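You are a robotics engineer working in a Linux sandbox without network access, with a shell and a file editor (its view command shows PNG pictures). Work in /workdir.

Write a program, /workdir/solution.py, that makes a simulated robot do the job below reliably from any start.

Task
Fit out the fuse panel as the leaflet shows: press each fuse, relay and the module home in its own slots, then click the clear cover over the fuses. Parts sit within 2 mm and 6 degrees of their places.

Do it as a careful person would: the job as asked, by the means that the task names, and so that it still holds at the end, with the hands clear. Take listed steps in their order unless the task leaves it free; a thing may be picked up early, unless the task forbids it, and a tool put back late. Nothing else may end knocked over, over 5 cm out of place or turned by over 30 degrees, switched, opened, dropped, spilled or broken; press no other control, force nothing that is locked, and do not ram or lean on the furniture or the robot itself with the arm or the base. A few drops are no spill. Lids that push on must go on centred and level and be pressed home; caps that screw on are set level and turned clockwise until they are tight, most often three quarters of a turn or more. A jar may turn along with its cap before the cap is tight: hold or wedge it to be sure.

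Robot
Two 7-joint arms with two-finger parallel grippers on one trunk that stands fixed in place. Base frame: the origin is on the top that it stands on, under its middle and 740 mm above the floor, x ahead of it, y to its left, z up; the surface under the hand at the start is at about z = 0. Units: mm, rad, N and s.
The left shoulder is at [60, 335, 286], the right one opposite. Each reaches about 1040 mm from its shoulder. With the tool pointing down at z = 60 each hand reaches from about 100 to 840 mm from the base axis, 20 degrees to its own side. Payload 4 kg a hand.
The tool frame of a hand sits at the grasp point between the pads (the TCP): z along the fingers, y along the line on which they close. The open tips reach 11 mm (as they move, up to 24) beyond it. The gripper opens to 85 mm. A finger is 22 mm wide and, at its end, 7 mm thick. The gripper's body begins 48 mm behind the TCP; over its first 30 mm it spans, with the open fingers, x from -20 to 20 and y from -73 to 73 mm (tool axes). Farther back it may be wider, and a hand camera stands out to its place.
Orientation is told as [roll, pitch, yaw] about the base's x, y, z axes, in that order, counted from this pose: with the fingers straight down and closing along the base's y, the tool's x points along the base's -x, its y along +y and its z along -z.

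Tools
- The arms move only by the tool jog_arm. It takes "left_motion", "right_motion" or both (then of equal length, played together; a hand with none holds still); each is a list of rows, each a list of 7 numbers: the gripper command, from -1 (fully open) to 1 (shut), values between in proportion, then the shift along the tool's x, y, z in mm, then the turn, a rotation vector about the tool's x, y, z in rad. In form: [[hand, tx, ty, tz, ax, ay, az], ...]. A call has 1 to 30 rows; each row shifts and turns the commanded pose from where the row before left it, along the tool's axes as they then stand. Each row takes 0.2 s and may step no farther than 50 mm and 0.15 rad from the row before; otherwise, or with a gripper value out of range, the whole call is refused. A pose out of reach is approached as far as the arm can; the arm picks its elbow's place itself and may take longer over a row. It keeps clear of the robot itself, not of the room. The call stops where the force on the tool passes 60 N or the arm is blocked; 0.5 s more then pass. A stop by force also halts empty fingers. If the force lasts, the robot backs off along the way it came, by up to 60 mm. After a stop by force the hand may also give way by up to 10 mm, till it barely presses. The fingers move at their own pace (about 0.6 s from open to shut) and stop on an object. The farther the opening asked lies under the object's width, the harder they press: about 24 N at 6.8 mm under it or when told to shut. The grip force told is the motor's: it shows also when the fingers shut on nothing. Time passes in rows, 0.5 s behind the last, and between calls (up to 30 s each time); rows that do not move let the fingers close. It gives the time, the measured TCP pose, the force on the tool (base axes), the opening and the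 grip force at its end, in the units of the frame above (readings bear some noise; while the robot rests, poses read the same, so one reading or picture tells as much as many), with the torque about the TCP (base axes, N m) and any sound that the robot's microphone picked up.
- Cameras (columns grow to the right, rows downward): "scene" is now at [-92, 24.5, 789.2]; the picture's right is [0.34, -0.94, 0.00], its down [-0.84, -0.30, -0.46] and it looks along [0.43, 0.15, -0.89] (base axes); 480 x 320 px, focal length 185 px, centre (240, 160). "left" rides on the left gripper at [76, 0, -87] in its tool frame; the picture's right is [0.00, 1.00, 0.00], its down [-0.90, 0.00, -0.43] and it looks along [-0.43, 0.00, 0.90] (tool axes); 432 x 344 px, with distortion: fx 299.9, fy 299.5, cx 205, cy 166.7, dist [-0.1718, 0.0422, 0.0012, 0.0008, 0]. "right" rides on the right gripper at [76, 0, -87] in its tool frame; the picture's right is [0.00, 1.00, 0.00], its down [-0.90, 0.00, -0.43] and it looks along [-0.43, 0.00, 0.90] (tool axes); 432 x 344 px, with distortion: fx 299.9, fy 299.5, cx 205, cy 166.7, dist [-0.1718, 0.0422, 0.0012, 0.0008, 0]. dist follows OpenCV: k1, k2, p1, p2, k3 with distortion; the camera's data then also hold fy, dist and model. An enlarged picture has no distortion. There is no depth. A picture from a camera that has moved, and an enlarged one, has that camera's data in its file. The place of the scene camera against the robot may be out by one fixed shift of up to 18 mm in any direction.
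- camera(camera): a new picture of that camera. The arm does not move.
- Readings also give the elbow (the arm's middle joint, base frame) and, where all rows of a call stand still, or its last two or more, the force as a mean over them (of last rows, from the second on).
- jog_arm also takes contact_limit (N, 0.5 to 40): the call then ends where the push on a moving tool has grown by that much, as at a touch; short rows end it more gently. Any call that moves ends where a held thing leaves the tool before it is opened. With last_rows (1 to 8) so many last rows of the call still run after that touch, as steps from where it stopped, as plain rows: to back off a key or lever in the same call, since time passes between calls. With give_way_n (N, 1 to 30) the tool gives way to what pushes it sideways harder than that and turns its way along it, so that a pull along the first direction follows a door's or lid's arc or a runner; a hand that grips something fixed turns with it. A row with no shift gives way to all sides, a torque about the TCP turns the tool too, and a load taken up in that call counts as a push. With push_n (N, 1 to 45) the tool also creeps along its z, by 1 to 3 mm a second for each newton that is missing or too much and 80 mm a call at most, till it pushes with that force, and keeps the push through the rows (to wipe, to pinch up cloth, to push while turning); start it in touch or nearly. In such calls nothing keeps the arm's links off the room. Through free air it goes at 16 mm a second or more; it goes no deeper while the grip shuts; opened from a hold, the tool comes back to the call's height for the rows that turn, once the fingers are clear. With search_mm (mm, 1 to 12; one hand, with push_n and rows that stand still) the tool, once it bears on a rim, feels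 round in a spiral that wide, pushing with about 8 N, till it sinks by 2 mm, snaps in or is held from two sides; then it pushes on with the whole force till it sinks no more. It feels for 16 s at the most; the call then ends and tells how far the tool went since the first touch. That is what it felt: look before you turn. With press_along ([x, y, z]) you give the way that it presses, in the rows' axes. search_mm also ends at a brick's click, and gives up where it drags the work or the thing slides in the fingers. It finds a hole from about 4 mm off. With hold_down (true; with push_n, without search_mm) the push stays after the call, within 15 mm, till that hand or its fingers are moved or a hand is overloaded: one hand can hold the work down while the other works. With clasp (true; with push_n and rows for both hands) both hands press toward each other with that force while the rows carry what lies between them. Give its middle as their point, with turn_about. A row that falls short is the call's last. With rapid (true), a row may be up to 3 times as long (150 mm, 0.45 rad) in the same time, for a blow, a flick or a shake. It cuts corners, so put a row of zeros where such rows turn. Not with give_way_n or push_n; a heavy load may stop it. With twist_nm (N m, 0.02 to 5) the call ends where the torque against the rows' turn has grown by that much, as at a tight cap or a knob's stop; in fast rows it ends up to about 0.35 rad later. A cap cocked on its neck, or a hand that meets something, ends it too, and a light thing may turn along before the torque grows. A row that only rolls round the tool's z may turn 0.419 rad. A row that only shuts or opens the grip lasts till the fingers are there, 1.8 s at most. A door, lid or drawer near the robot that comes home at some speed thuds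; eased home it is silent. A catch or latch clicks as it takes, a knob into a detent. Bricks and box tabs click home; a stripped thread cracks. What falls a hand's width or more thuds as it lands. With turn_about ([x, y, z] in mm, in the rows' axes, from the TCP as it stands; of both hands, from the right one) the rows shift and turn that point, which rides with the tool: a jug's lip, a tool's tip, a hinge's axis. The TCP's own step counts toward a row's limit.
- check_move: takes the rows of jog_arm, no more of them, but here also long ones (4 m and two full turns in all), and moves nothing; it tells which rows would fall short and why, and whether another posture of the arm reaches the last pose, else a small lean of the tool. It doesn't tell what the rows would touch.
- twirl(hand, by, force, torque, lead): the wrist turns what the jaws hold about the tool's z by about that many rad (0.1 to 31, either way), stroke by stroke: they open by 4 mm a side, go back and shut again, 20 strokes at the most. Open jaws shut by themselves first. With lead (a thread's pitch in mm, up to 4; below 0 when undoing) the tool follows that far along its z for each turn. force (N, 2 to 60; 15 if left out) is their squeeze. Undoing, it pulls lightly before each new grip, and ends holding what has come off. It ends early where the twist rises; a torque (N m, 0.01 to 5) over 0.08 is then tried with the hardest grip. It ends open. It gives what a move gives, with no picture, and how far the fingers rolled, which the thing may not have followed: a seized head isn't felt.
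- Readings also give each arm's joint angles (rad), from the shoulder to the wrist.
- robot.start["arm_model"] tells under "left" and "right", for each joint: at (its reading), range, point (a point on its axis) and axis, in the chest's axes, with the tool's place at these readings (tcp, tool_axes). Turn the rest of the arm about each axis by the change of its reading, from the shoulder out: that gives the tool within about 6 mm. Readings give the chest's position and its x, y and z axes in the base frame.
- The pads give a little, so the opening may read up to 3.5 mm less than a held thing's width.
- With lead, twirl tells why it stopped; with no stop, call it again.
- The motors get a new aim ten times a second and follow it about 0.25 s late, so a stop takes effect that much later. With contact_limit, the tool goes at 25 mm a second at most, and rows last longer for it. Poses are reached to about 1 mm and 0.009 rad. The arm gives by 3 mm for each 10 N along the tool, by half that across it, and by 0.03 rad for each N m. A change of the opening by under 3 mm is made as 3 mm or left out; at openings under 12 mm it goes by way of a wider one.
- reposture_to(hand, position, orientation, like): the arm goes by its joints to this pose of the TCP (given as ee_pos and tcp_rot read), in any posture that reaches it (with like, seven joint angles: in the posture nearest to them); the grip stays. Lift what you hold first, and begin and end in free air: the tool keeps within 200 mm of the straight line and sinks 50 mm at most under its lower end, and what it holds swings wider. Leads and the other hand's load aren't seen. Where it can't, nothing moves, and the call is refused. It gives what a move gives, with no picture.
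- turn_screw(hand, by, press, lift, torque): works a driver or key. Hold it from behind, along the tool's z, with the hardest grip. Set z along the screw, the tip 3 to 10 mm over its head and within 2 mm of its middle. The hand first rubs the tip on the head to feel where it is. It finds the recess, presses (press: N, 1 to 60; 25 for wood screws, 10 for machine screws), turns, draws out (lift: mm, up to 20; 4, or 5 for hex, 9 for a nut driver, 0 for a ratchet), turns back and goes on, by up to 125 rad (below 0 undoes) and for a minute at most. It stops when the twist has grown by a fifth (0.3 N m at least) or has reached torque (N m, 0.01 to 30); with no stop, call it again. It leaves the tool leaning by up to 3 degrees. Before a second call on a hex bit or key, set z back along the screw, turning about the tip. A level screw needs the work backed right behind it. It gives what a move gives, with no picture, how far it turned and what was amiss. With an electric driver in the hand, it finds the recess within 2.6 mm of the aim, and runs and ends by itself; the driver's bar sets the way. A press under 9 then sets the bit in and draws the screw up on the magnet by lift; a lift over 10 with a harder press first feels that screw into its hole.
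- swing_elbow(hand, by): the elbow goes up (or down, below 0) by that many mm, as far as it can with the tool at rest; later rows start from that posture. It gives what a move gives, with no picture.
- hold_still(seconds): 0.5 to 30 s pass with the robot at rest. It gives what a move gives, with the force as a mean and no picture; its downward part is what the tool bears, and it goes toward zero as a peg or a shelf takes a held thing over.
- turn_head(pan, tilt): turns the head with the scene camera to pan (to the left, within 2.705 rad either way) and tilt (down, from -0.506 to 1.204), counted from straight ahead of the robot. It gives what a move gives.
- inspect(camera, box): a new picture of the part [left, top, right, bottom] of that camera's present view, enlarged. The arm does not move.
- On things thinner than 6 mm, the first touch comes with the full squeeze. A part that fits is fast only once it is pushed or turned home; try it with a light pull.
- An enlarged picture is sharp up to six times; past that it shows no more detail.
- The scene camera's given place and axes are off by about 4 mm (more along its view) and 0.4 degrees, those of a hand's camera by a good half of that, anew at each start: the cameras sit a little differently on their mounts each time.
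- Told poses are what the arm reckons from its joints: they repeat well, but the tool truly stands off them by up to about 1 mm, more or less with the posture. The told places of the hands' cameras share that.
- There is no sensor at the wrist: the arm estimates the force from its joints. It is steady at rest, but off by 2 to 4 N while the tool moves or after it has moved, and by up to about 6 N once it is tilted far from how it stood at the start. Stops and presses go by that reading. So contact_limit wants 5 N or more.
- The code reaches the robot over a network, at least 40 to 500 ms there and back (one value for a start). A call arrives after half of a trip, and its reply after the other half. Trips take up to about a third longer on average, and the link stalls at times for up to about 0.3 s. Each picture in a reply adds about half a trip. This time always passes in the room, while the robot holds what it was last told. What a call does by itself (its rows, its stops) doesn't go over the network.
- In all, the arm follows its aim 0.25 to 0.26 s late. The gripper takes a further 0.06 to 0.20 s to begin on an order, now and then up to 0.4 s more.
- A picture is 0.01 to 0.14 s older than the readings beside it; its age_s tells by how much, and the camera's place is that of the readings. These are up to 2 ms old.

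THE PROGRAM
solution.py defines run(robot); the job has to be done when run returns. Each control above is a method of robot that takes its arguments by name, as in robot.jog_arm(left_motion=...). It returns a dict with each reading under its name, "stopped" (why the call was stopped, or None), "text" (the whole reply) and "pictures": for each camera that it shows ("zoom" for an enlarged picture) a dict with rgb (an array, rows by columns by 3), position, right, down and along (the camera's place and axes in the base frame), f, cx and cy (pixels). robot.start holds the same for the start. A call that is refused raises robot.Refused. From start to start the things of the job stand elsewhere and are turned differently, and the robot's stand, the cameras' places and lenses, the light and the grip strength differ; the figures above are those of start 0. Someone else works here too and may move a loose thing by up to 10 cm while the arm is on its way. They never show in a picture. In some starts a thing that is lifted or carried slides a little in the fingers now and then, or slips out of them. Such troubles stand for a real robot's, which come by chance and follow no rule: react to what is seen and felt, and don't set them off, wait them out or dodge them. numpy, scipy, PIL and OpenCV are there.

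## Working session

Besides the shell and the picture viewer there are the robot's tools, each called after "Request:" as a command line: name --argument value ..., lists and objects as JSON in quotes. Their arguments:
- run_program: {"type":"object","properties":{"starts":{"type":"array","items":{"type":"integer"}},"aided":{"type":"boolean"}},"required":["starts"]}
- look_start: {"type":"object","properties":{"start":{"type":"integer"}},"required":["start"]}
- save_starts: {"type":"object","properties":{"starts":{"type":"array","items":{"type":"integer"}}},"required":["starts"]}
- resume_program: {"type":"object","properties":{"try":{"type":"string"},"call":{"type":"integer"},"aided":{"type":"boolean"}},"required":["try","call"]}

Start 0 reads:
time_s: 0.0
left_ee_pos: [425.9, 460.0, 328.2]
left_tcp_rot: [0.0, 0.0, -0.002]
left_ft_force: [0.0, 0.0, 0.0]
left_moment: [0.0, 0.0, 0.0]
left_grip_width: 85.2
left_finger_force: 0.1
left_joint angles: [-0.024, 0.192, 0.398, 1.587, -0.075, 1.377, -2.712]
left_elbow: [143.0, 337.9, 698.1]
right_ee_pos: [458.0, -45.1, 250.0]
right_tcp_rot: [0.0, -0.002, -0.002]
right_ft_force: [0.0, 0.0, 0.0]
right_moment: [0.0, 0.0, 0.0]
right_grip_width: 85.2
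right_finger_force: 0.1
right_joint angles: [0.428, 0.496, -0.307, 1.417, 0.152, 1.251, 2.393]
right_elbow: [242.9, -252.9, 657.1]
chest position: [-0.0, -0.0, 285.7]
chest axes: [[1.0, -0.0004, 0.0], [0.0004, 1.0, 0.0], [0.0, 0.0, 1.0]]
head pan, tilt: [0.346, 1.096]
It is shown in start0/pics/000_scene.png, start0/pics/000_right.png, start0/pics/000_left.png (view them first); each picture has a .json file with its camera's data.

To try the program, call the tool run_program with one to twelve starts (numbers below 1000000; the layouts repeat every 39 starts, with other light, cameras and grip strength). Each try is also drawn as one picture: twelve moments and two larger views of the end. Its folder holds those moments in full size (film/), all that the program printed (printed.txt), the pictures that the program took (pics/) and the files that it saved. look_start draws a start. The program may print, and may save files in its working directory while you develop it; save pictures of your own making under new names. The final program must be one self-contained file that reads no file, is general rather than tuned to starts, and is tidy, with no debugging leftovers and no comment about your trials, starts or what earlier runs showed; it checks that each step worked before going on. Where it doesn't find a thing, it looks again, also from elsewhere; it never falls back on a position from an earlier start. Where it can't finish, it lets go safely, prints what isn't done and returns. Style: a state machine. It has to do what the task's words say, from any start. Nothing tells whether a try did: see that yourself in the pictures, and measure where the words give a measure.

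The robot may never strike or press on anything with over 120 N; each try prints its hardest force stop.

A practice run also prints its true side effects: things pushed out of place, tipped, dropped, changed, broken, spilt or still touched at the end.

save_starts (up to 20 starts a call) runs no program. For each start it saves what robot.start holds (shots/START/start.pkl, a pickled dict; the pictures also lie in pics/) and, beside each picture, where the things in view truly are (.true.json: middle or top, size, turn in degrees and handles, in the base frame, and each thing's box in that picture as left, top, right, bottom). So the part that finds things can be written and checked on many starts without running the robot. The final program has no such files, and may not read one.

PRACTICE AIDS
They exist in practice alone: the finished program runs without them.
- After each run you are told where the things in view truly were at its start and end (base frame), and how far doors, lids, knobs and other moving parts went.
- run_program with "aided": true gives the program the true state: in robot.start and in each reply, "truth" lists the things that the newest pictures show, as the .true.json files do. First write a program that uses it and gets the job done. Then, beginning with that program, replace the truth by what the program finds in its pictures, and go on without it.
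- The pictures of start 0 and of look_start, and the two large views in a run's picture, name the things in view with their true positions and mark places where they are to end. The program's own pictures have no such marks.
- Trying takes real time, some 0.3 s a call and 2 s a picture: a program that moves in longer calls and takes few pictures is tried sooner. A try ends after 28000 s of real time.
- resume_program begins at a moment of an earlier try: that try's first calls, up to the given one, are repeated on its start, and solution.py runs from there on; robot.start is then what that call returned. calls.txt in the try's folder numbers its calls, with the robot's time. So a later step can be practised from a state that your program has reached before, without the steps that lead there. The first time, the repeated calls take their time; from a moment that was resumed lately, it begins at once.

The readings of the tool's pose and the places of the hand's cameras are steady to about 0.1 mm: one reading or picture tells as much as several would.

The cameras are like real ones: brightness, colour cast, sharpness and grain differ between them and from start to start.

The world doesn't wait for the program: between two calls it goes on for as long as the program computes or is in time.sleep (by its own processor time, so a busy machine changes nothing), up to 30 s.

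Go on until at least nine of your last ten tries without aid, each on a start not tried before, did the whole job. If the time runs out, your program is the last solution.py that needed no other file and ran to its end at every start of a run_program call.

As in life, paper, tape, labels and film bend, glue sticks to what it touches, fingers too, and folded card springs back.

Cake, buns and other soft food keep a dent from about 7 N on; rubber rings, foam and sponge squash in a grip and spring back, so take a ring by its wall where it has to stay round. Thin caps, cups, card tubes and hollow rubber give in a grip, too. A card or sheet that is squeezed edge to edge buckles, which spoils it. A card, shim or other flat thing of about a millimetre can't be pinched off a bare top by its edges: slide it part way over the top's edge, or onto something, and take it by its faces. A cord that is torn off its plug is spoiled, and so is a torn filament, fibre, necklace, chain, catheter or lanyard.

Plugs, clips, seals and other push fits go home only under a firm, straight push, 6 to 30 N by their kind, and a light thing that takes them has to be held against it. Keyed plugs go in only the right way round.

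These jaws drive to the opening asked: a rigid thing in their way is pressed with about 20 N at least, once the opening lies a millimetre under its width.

```bash
cd /workdir; ls -laR . | head -50; cat start0/pics/*.json; nproc; free -g; python3 -c "import cv2, scipy, numpy, sys; print(cv2.__version__, scipy.__version__, numpy.__version__, sys.version)"
```

```text
.:
total 16
drwxr-xr-x  4 agent agent 4096 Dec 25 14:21 .
drwxr-xr-x 22 root  root  4096 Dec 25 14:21 ..
drwxr-xr-x  2 agent agent 4096 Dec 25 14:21 pics
drwxr-xr-x  3 agent agent 4096 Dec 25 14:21 start0

./pics:
total 8
drwxr-xr-x 2 agent agent 4096 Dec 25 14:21 .
drwxr-xr-x 4 agent agent 4096 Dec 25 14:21 ..

./start0:
total 12
drwxr-xr-x 3 agent agent 4096 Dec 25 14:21 .
drwxr-xr-x 4 agent agent 4096 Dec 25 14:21 ..
drwxr-xr-x 2 agent agent 4096 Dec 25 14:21 pics

./start0/pics:
total 676
drwxr-xr-x 2 agent agent   4096 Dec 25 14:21 .
drwxr-xr-x 3 agent agent   4096 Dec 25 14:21 ..
-rw-r--r-- 1 agent agent    270 Jan  1  1970 000_left.json
-rw-r--r-- 1 agent agent 168111 Jan  1  1970 000_left.png
-rw-r--r-- 1 agent agent    271 Jan  1  1970 000_right.json
-rw-r--r-- 1 agent agent 232493 Jan  1  1970 000_right.png
-rw-r--r-- 1 agent agent    192 Jan  1  1970 000_scene.json
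-rw-r--r-- 1 agent agent 263983 Jan  1  1970 000_scene.png
{"position": [349.9, 459.7, 415.3], "right": [0.002, 1.0, 0.0002], "down": [0.9025, -0.0018, 0.4306], "along": [0.4306, -0.0007, -0.9025], "f": 299.9, "cx": 205.0, "cy": 166.7, "fy": 299.5, "dist": [-0.1718, 0.0422, 0.0012, 0.0008, 0], "model": "radial", "age_s": 0.043}{"position": [382.4, -44.9, 336.4], "right": [0.0038, 1.0, 0.0006], "down": [0.9022, -0.0037, 0.4313], "along": [0.4314, -0.0012, -0.9022], "f": 299.9, "cx": 205.0, "cy": 166.7, "fy": 299.5, "dist": [-0.1718, 0.0422, 0.0012, 0.0008, 0], "model": "radial", "age_s": 0.048}{"position": [-92.0, 24.5, 789.2], "right": [0.3375, -0.9413, 0.0], "down": [-0.8369, -0.3001, -0.4579], "along": [0.431, 0.1545, -0.889], "f": 185.2, "cx": 240.0, "cy": 160.0, "age_s": 0.026}2
               total        used        free      shared  buff/cache   available
Mem:               3           0           3           0           0           3
Swap:              0           0           0
4.12.0 1.16.1 2.3.5 3.13.15 (main, Aug  5 2026, 12:25:43) [GCC 15.3.0]
```

View /workdir/start0/pics/000_scene.png

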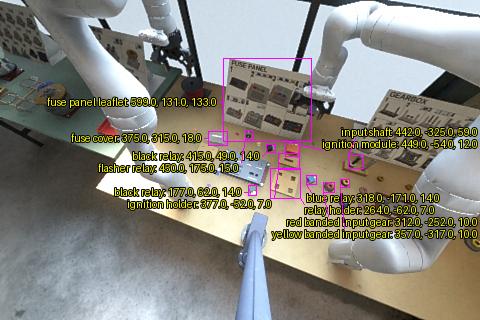

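View /workdir/start0/pics/000_right.png

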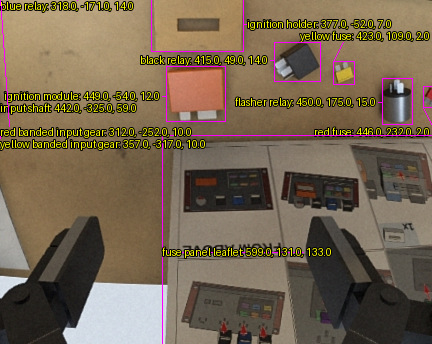

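View /workdir/start0/pics/000_left.png

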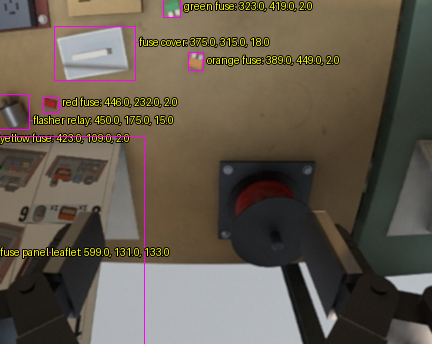

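Request:
save_starts --starts '[0,1,2,3,4,5,6,7,8,9,10,11,12,13,14,15,16,17,18,19]'

```text
shots/0: start.pkl, pics/000_scene.true.json, pics/000_right.true.json, pics/000_left.true.json
shots/1: start.pkl, pics/000_scene.true.json, pics/000_right.true.json, pics/000_left.true.json
shots/2: start.pkl, pics/000_scene.true.json, pics/000_right.true.json, pics/000_left.true.json
shots/3: start.pkl, pics/000_scene.true.json, pics/000_right.true.json, pics/000_left.true.json
shots/4: start.pkl, pics/000_scene.true.json, pics/000_right.true.json, pics/000_left.true.json
shots/5: start.pkl, pics/000_scene.true.json, pics/000_right.true.json, pics/000_left.true.json
shots/6: start.pkl, pics/000_scene.true.json, pics/000_right.true.json, pics/000_left.true.json
shots/7: start.pkl, pics/000_scene.true.json, pics/000_right.true.json, pics/000_left.true.json
shots/8: start.pkl, pics/000_scene.true.json, pics/000_right.true.json, pics/000_left.true.json
shots/9: start.pkl, pics/000_scene.true.json, pics/000_right.true.json, pics/000_left.true.json
shots/10: start.pkl, pics/000_scene.true.json, pics/000_right.true.json, pics/000_left.true.json
shots/11: start.pkl, pics/000_scene.true.json, pics/000_right.true.json, pics/000_left.true.json
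shots/12: start.pkl, pics/000_scene.true.json, pics/000_right.true.json, pics/000_left.true.json
shots/13: start.pkl, pics/000_scene.true.json, pics/000_right.true.json, pics/000_left.true.json
shots/14: start.pkl, pics/000_scene.true.json, pics/000_right.true.json, pics/000_left.true.json
shots/15: start.pkl, pics/000_scene.true.json, pics/000_right.true.json, pics/000_left.true.json
shots/16: start.pkl, pics/000_scene.true.json, pics/000_right.true.json, pics/000_left.true.json
shots/17: start.pkl, pics/000_scene.true.json, pics/000_right.true.json, pics/000_left.true.json
shots/18: start.pkl, pics/000_scene.true.json, pics/000_right.true.json, pics/000_left.true.json
shots/19: start.pkl, pics/000_scene.true.json, pics/000_right.true.json, pics/000_left.true.json
```

Request:
look_start --start 1

```text
time_s: 0.0
left_ee_pos: [452.4, 500.3, 287.2]
left_tcp_rot: [-0.002, 0.0, 0.0]
left_ft_force: [0.0, 0.0, 0.0]
left_moment: [0.0, 0.0, 0.0]
left_grip_width: 85.3
left_finger_force: 0.1
left_joint angles: [0.272, 0.412, 1.004, 1.581, -0.354, 1.346, -2.367]
left_elbow: [229.0, 291.0, 669.1]
right_ee_pos: [370.7, 65.5, 246.2]
right_tcp_rot: [0.002, 0.0, -0.002]
right_ft_force: [0.0, 0.0, 0.0]
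right_moment: [0.0, 0.0, 0.0]
right_grip_width: 85.3
right_finger_force: 0.0
right_joint angles: [0.901, 0.506, -0.002, 1.382, 0.0, 1.251, 2.239]
right_elbow: [191.2, -173.1, 654.0]
chest position: [0.1, 0.0, 285.8]
chest axes: [[1.0, -0.0004, 0.0], [0.0004, 1.0, 0.0], [0.0, 0.0, 1.0]]
head pan, tilt: [0.572, 1.159]
pictures: runs/002_start1/pics/000_scene.png, runs/002_start1/pics/000_right.png, runs/002_start1/pics/000_left.png
```

```bash
cd /workdir; ls -R shots/0 runs; python3 - <<'E'
import json,pickle
for c in ['scene','right','left']:
    d=json.load(open(f'shots/0/pics/000_{c}.true.json'))
    print(c)
    if isinstance(d,dict):
        for k,v in d.items():
            if isinstance(v,list):
                for x in v: print('  ',x)
            else: print(k,v)
    else:
        for x in d: print('  ',x)
s=pickle.load(open('shots/0/start.pkl','rb'))
for k,v in s.items():
    if k!='pictures': print(k,repr(v))
for k,v in s['pictures'].items(): print(k,{a:(b if a!='rgb' else b.shape) for a,b in v.items()})
E
```

```text
runs:
002_start1

runs/002_start1:
pics

runs/002_start1/pics:
000_left.json
000_left.png
000_right.json
000_right.png
000_scene.json
000_scene.png

shots/0:
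pics
start.pkl

shots/0/pics:
000_left.json
000_left.png
000_left.true.json
000_right.json
000_right.png
000_right.true.json
000_scene.json
000_scene.png
000_scene.true.json
scene
time_s 0.0
   {'name': 'red fuse', 'centre': [446.0, 232.0, 2.0], 'size': [19.0, 5.0, 19.0], 'yaw': -110.0, 'tilt': 87, 'foot_top_z': [-1.0, 6.0]}
   {'name': 'orange fuse', 'centre': [389.0, 449.0, 2.0], 'size': [19.0, 5.0, 19.0], 'yaw': 73.0, 'tilt': 87, 'foot_top_z': [-1.0, 6.0]}
   {'name': 'green fuse', 'centre': [323.0, 419.0, 2.0], 'size': [19.0, 5.0, 19.0], 'yaw': -74.0, 'tilt': 87, 'foot_top_z': [-1.0, 6.0]}
   {'name': 'yellow fuse', 'centre': [423.0, 109.0, 2.0], 'size': [19.0, 5.0, 19.0], 'yaw': 114.0, 'tilt': 87, 'foot_top_z': [-1.0, 6.0]}
   {'name': 'black relay', 'centre': [415.0, 49.0, 14.0], 'size': [28.0, 28.0, 37.0], 'yaw': -55.0, 'tilt': 90, 'foot_top_z': [0.0, 28.0], 'box': [266, 144, 275, 152]}
   {'name': 'blue relay', 'centre': [318.0, -171.0, 14.0], 'size': [28.0, 28.0, 37.0], 'yaw': -49.0, 'tilt': 90, 'foot_top_z': [0.0, 28.0], 'box': [306, 175, 316, 184]}
   {'name': 'black relay', 'centre': [177.0, 62.0, 14.0], 'size': [28.0, 28.0, 37.0], 'yaw': -139.0, 'tilt': 90, 'foot_top_z': [0.0, 28.0], 'box': [248, 185, 256, 195]}
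   {'name': 'flasher relay', 'centre': [450.0, 175.0, 15.0], 'size': [31.0, 31.0, 45.0], 'yaw': -73.0, 'tilt': 91, 'foot_top_z': [-4.0, 35.0], 'box': [245, 130, 252, 139]}
   {'name': 'ignition module', 'centre': [449.0, -54.0, 12.0], 'size': [58.0, 24.0, 55.0], 'yaw': -87.0, 'tilt': 90, 'foot_top_z': [0.0, 24.0], 'box': [285, 143, 299, 156]}
   {'name': 'fuse cover', 'centre': [375.0, 315.0, 18.0], 'size': [88.0, 56.0, 35.0], 'yaw': -84.0, 'tilt': 0, 'foot_top_z': [0.0, 35.0], 'box': [208, 131, 227, 145]}
   {'name': 'ignition holder', 'centre': [377.0, -52.0, 7.0], 'size': [88.0, 52.0, 14.0], 'yaw': -90.0, 'tilt': 0, 'foot_top_z': [0.0, 14.0], 'box': [278, 153, 299, 169]}
   {'name': 'fuse panel leaflet', 'centre': [599.0, 131.0, 133.0], 'size': [420.0, 193.0, 265.0], 'yaw': -88.0, 'tilt': 0, 'foot_top_z': [0.0, 265.0], 'box': [223, 58, 311, 141]}
   {'name': 'relay holder', 'centre': [264.0, -62.0, 7.0], 'size': [108.0, 108.0, 14.0], 'yaw': -90.0, 'tilt': 0, 'foot_top_z': [0.0, 14.0], 'box': [270, 168, 300, 198]}
   {'name': 'input shaft', 'centre': [442.0, -325.0, 59.0], 'size': [29.0, 30.0, 109.0], 'yaw': -90.0, 'tilt': 0, 'foot_top_z': [5.0, 114.0], 'box': [348, 155, 363, 168]}
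   {'name': 'red banded input gear', 'centre': [312.0, -252.0, 10.0], 'size': [46.0, 46.0, 19.0], 'yaw': -90.0, 'tilt': 0, 'foot_top_z': [0.0, 19.0], 'box': [323, 182, 334, 192]}
   {'name': 'yellow banded input gear', 'centre': [357.0, -317.0, 10.0], 'size': [37.0, 38.0, 19.0], 'yaw': -90.0, 'tilt': 0, 'foot_top_z': [0.0, 19.0], 'box': [340, 179, 349, 187]}
right
time_s 0.0
   {'name': 'red fuse', 'centre': [446.0, 232.0, 2.0], 'size': [19.0, 5.0, 19.0], 'yaw': -110.0, 'tilt': 87, 'foot_top_z': [-1.0, 6.0], 'box': [423, 86, 443, 107]}
   {'name': 'orange fuse', 'centre': [389.0, 449.0, 2.0], 'size': [19.0, 5.0, 19.0], 'yaw': 73.0, 'tilt': 87, 'foot_top_z': [-1.0, 6.0]}
   {'name': 'green fuse', 'centre': [323.0, 419.0, 2.0], 'size': [19.0, 5.0, 19.0], 'yaw': -74.0, 'tilt': 87, 'foot_top_z': [-1.0, 6.0]}
   {'name': 'yellow fuse', 'centre': [423.0, 109.0, 2.0], 'size': [19.0, 5.0, 19.0], 'yaw': 114.0, 'tilt': 87, 'foot_top_z': [-1.0, 6.0], 'box': [333, 61, 354, 84]}
   {'name': 'black relay', 'centre': [415.0, 49.0, 14.0], 'size': [28.0, 28.0, 37.0], 'yaw': -55.0, 'tilt': 90, 'foot_top_z': [0.0, 28.0], 'box': [274, 42, 320, 81]}
   {'name': 'blue relay', 'centre': [318.0, -171.0, 14.0], 'size': [28.0, 28.0, 37.0], 'yaw': -49.0, 'tilt': 90, 'foot_top_z': [0.0, 28.0], 'box': [59, -26, 96, -11]}
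   {'name': 'black relay', 'centre': [177.0, 62.0, 14.0], 'size': [28.0, 28.0, 37.0], 'yaw': -139.0, 'tilt': 90, 'foot_top_z': [0.0, 28.0]}
   {'name': 'flasher relay', 'centre': [450.0, 175.0, 15.0], 'size': [31.0, 31.0, 45.0], 'yaw': -73.0, 'tilt': 91, 'foot_top_z': [-4.0, 35.0], 'box': [382, 78, 412, 124]}
   {'name': 'ignition module', 'centre': [449.0, -54.0, 12.0], 'size': [58.0, 24.0, 55.0], 'yaw': -87.0, 'tilt': 90, 'foot_top_z': [0.0, 24.0], 'box': [166, 66, 225, 121]}
   {'name': 'fuse cover', 'centre': [375.0, 315.0, 18.0], 'size': [88.0, 56.0, 35.0], 'yaw': -84.0, 'tilt': 0, 'foot_top_z': [0.0, 35.0]}
   {'name': 'ignition holder', 'centre': [377.0, -52.0, 7.0], 'size': [88.0, 52.0, 14.0], 'yaw': -90.0, 'tilt': 0, 'foot_top_z': [0.0, 14.0], 'box': [151, -2, 243, 51]}
   {'name': 'fuse panel leaflet', 'centre': [599.0, 131.0, 133.0], 'size': [420.0, 193.0, 265.0], 'yaw': -88.0, 'tilt': 0, 'foot_top_z': [0.0, 265.0], 'box': [162, 135, 445, 364]}
   {'name': 'relay holder', 'centre': [264.0, -62.0, 7.0], 'size': [108.0, 108.0, 14.0], 'yaw': -90.0, 'tilt': 0, 'foot_top_z': [0.0, 14.0]}
   {'name': 'input shaft', 'centre': [442.0, -325.0, 59.0], 'size': [29.0, 30.0, 109.0], 'yaw': -90.0, 'tilt': 0, 'foot_top_z': [5.0, 114.0], 'box': [-32, 90, -25, 112]}
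   {'name': 'red banded input gear', 'centre': [312.0, -252.0, 10.0], 'size': [46.0, 46.0, 19.0], 'yaw': -90.0, 'tilt': 0, 'foot_top_z': [0.0, 19.0], 'box': [-9, -19, 27, -2]}
   {'name': 'yellow banded input gear', 'centre': [357.0, -317.0, 10.0], 'size': [37.0, 38.0, 19.0], 'yaw': -90.0, 'tilt': 0, 'foot_top_z': [0.0, 19.0], 'box': [-27, 10, -17, 38]}
left
time_s 0.0
   {'name': 'red fuse', 'centre': [446.0, 232.0, 2.0], 'size': [19.0, 5.0, 19.0], 'yaw': -110.0, 'tilt': 87, 'foot_top_z': [-1.0, 6.0], 'box': [43, 97, 58, 113]}
   {'name': 'orange fuse', 'centre': [389.0, 449.0, 2.0], 'size': [19.0, 5.0, 19.0], 'yaw': 73.0, 'tilt': 87, 'foot_top_z': [-1.0, 6.0], 'box': [188, 52, 203, 70]}
   {'name': 'green fuse', 'centre': [323.0, 419.0, 2.0], 'size': [19.0, 5.0, 19.0], 'yaw': -74.0, 'tilt': 87, 'foot_top_z': [-1.0, 6.0], 'box': [163, -1, 180, 17]}
   {'name': 'yellow fuse', 'centre': [423.0, 109.0, 2.0], 'size': [19.0, 5.0, 19.0], 'yaw': 114.0, 'tilt': 87, 'foot_top_z': [-1.0, 6.0], 'box': [-31, 86, -15, 102]}
   {'name': 'black relay', 'centre': [415.0, 49.0, 14.0], 'size': [28.0, 28.0, 37.0], 'yaw': -55.0, 'tilt': 90, 'foot_top_z': [0.0, 28.0]}
   {'name': 'blue relay', 'centre': [318.0, -171.0, 14.0], 'size': [28.0, 28.0, 37.0], 'yaw': -49.0, 'tilt': 90, 'foot_top_z': [0.0, 28.0]}
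   {'name': 'black relay', 'centre': [177.0, 62.0, 14.0], 'size': [28.0, 28.0, 37.0], 'yaw': -139.0, 'tilt': 90, 'foot_top_z': [0.0, 28.0]}
   {'name': 'flasher relay', 'centre': [450.0, 175.0, 15.0], 'size': [31.0, 31.0, 45.0], 'yaw': -73.0, 'tilt': 91, 'foot_top_z': [-4.0, 35.0], 'box': [-2, 94, 29, 129]}
   {'name': 'ignition module', 'centre': [449.0, -54.0, 12.0], 'size': [58.0, 24.0, 55.0], 'yaw': -87.0, 'tilt': 90, 'foot_top_z': [0.0, 24.0]}
   {'name': 'fuse cover', 'centre': [375.0, 315.0, 18.0], 'size': [88.0, 56.0, 35.0], 'yaw': -84.0, 'tilt': 0, 'foot_top_z': [0.0, 35.0], 'box': [54, 26, 135, 80]}
   {'name': 'ignition holder', 'centre': [377.0, -52.0, 7.0], 'size': [88.0, 52.0, 14.0], 'yaw': -90.0, 'tilt': 0, 'foot_top_z': [0.0, 14.0]}
   {'name': 'fuse panel leaflet', 'centre': [599.0, 131.0, 133.0], 'size': [420.0, 193.0, 265.0], 'yaw': -88.0, 'tilt': 0, 'foot_top_z': [0.0, 265.0], 'box': [-33, 136, 144, 363]}
   {'name': 'relay holder', 'centre': [264.0, -62.0, 7.0], 'size': [108.0, 108.0, 14.0], 'yaw': -90.0, 'tilt': 0, 'foot_top_z': [0.0, 14.0]}
   {'name': 'input shaft', 'centre': [442.0, -325.0, 59.0], 'size': [29.0, 30.0, 109.0], 'yaw': -90.0, 'tilt': 0, 'foot_top_z': [5.0, 114.0]}
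   {'name': 'red banded input gear', 'centre': [312.0, -252.0, 10.0], 'size': [46.0, 46.0, 19.0], 'yaw': -90.0, 'tilt': 0, 'foot_top_z': [0.0, 19.0]}
   {'name': 'yellow banded input gear', 'centre': [357.0, -317.0, 10.0], 'size': [37.0, 38.0, 19.0], 'yaw': -90.0, 'tilt': 0, 'foot_top_z': [0.0, 19.0]}
stopped None
text 'time_s: 0.0\nleft_ee_pos: [425.9, 460.0, 328.2]\nleft_tcp_rot: [0.0, 0.0, -0.002]\nleft_ft_force: [0.0, 0.0, 0.0]\nleft_moment: [0.0, 0.0, 0.0]\nleft_grip_width: 85.2\nleft_finger_force: 0.1\nleft_joint angles: [-0.024, 0.192, 0.398, 1.587, -0.075, 1.377, -2.712]\nleft_elbow: [143.0, 337.9, 698.1]\nright_ee_pos: [458.0, -45.1, 250.0]\nright_tcp_rot: [0.0, -0.002, -0.002]\nright_ft_force: [0.0, 0.0, 0.0]\nright_moment: [0.0, 0.0, 0.0]\nright_grip_width: 85.2\nright_finger_force: 0.1\nright_joint angles: [0.428, 0.496, -0.307, 1.417, 0.152, 1.251, 2.393]\nright_elbow: [242.9, -252.9, 657.1]\nchest position: [-0.0, -0.0, 285.7]\nchest axes: [[1.0, -0.0004, 0.0], [0.0004, 1.0, 0.0], [0.0, 0.0, 1.0]]\nhead pan, tilt: [0.346, 1.096]'
time_s 0.0
left_ee_pos [425.9, 460.0, 328.2]
left_tcp_rot [0.0, 0.0, -0.002]
left_ft_force [0.0, 0.0, 0.0]
left_moment [0.0, 0.0, 0.0]
left_grip_width 85.2
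left_finger_force 0.1
left_joint angles [-0.024, 0.192, 0.398, 1.587, -0.075, 1.377, -2.712]
left_elbow [143.0, 337.9, 698.1]
right_ee_pos [458.0, -45.1, 250.0]
right_tcp_rot [0.0, -0.002, -0.002]
right_ft_force [0.0, 0.0, 0.0]
right_moment [0.0, 0.0, 0.0]
right_grip_width 85.2
right_finger_force 0.1
right_joint angles [0.428, 0.496, -0.307, 1.417, 0.152, 1.251, 2.393]
right_elbow [242.9, -252.9, 657.1]
chest position [-0.0, -0.0, 285.7]
chest axes [[1.0, -0.0004, 0.0], [0.0004, 1.0, 0.0], [0.0, 0.0, 1.0]]
head pan, tilt [0.346, 1.096]
arm_model {'left': {'at': [-0.02426, 0.19181, 0.39706, 1.5872, -0.07522, 1.37741, -2.71189], 'range': [[-3.05433, 3.05433], [-2.19911, 2.19911], [-3.05433, 3.05433], [0.03491, 2.53073], [-3.05433, 3.05433], [-2.04204, 2.04204], [-3.05433, 3.05433]], 'point': [[60.0, 330.0, -128.3], [59.9, 335.4, 0.0], [99.8, 342.7, 206.6], [142.4, 337.9, 412.6], [331.0, 417.2, 372.2], [425.6, 460.3, 351.8], [425.7, 460.2, 184.4]], 'axis': [[0.0, 0.0, -1.0], [-0.0243, 0.9997, 0.0], [0.1905, 0.0046, 0.9817], [-0.402, 0.9127, 0.0737], [0.8924, 0.4085, -0.1918], [-0.4163, 0.9093, -0.0001], [0.0004, 0.0001, -1.0]], 'slides': [False, False, False, False, False, False, False], 'tcp': [425.8, 460.2, 42.3], 'tool_axes': [[-1.0, 0.0005, -0.0004], [0.0005, 1.0, 0.0001], [0.0004, 0.0001, -1.0]]}, 'right': {'at': [0.42726, 0.49515, -0.30665, 1.41686, 0.15219, 1.2514, 2.39267], 'range': [[-3.05433, 3.05433], [-2.19911, 2.19911], [-3.05433, 3.05433], [0.03491, 2.53073], [-3.05433, 3.05433], [-2.04204, 2.04204], [-3.05433, 3.05433]], 'point': [[60.0, -330.0, -128.3], [62.2, -334.9, 0.0], [155.9, -299.3, 185.1], [242.8, -253.0, 371.2], [384.0, -113.7, 306.9], [457.7, -45.2, 273.8], [457.9, -45.0, 106.3]], 'axis': [[0.0, 0.0, 1.0], [-0.4144, 0.9101, 0.0], [-0.4325, -0.1969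, -0.8799], [-0.6368, 0.7576, 0.1435], [-0.6971, -0.6452, 0.3127], [-0.6794, 0.7338, -0.0006], [-0.0014, -0.0005, 1.0]], 'slides': [False, False, False, False, False, False, False], 'tcp': [458.1, -44.9, -35.7], 'tool_axes': [[-1.0, 0.0019, -0.0014], [0.0019, 1.0, 0.0005], [0.0014, 0.0005, -1.0]]}}
scene {'position': array([-92. ,  24.5, 789.2]), 'right': array([ 0.3375, -0.9413,  0.    ]), 'down': array([-0.8369, -0.3001, -0.4579]), 'along': array([ 0.431 ,  0.1545, -0.889 ]), 'f': 185.2, 'cx': 240.0, 'cy': 160.0, 'age_s': 0.026, 'rgb': (320, 480, 3)}
right {'position': array([382.4, -44.9, 336.4]), 'right': array([3.8e-03, 1.0e+00, 6.0e-04]), 'down': array([ 0.9022, -0.0037,  0.4313]), 'along': array([ 0.4314, -0.0012, -0.9022]), 'f': 299.9, 'cx': 205.0, 'cy': 166.7, 'fy': 299.5, 'dist': array([-0.1718,  0.0422,  0.0012,  0.0008,  0.    ]), 'model': 'radial', 'age_s': 0.048, 'rgb': (344, 432, 3)}
left {'position': array([349.9, 459.7, 415.3]), 'right': array([2.e-03, 1.e+00, 2.e-04]), 'down': array([ 0.9025, -0.0018,  0.4306]), 'along': array([ 4.306e-01, -7.000e-04, -9.025e-01]), 'f': 299.9, 'cx': 205.0, 'cy': 166.7, 'fy': 299.5, 'dist': array([-0.1718,  0.0422,  0.0012,  0.0008,  0.    ]), 'model': 'radial', 'age_s': 0.043, 'rgb': (344, 432, 3)}
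```

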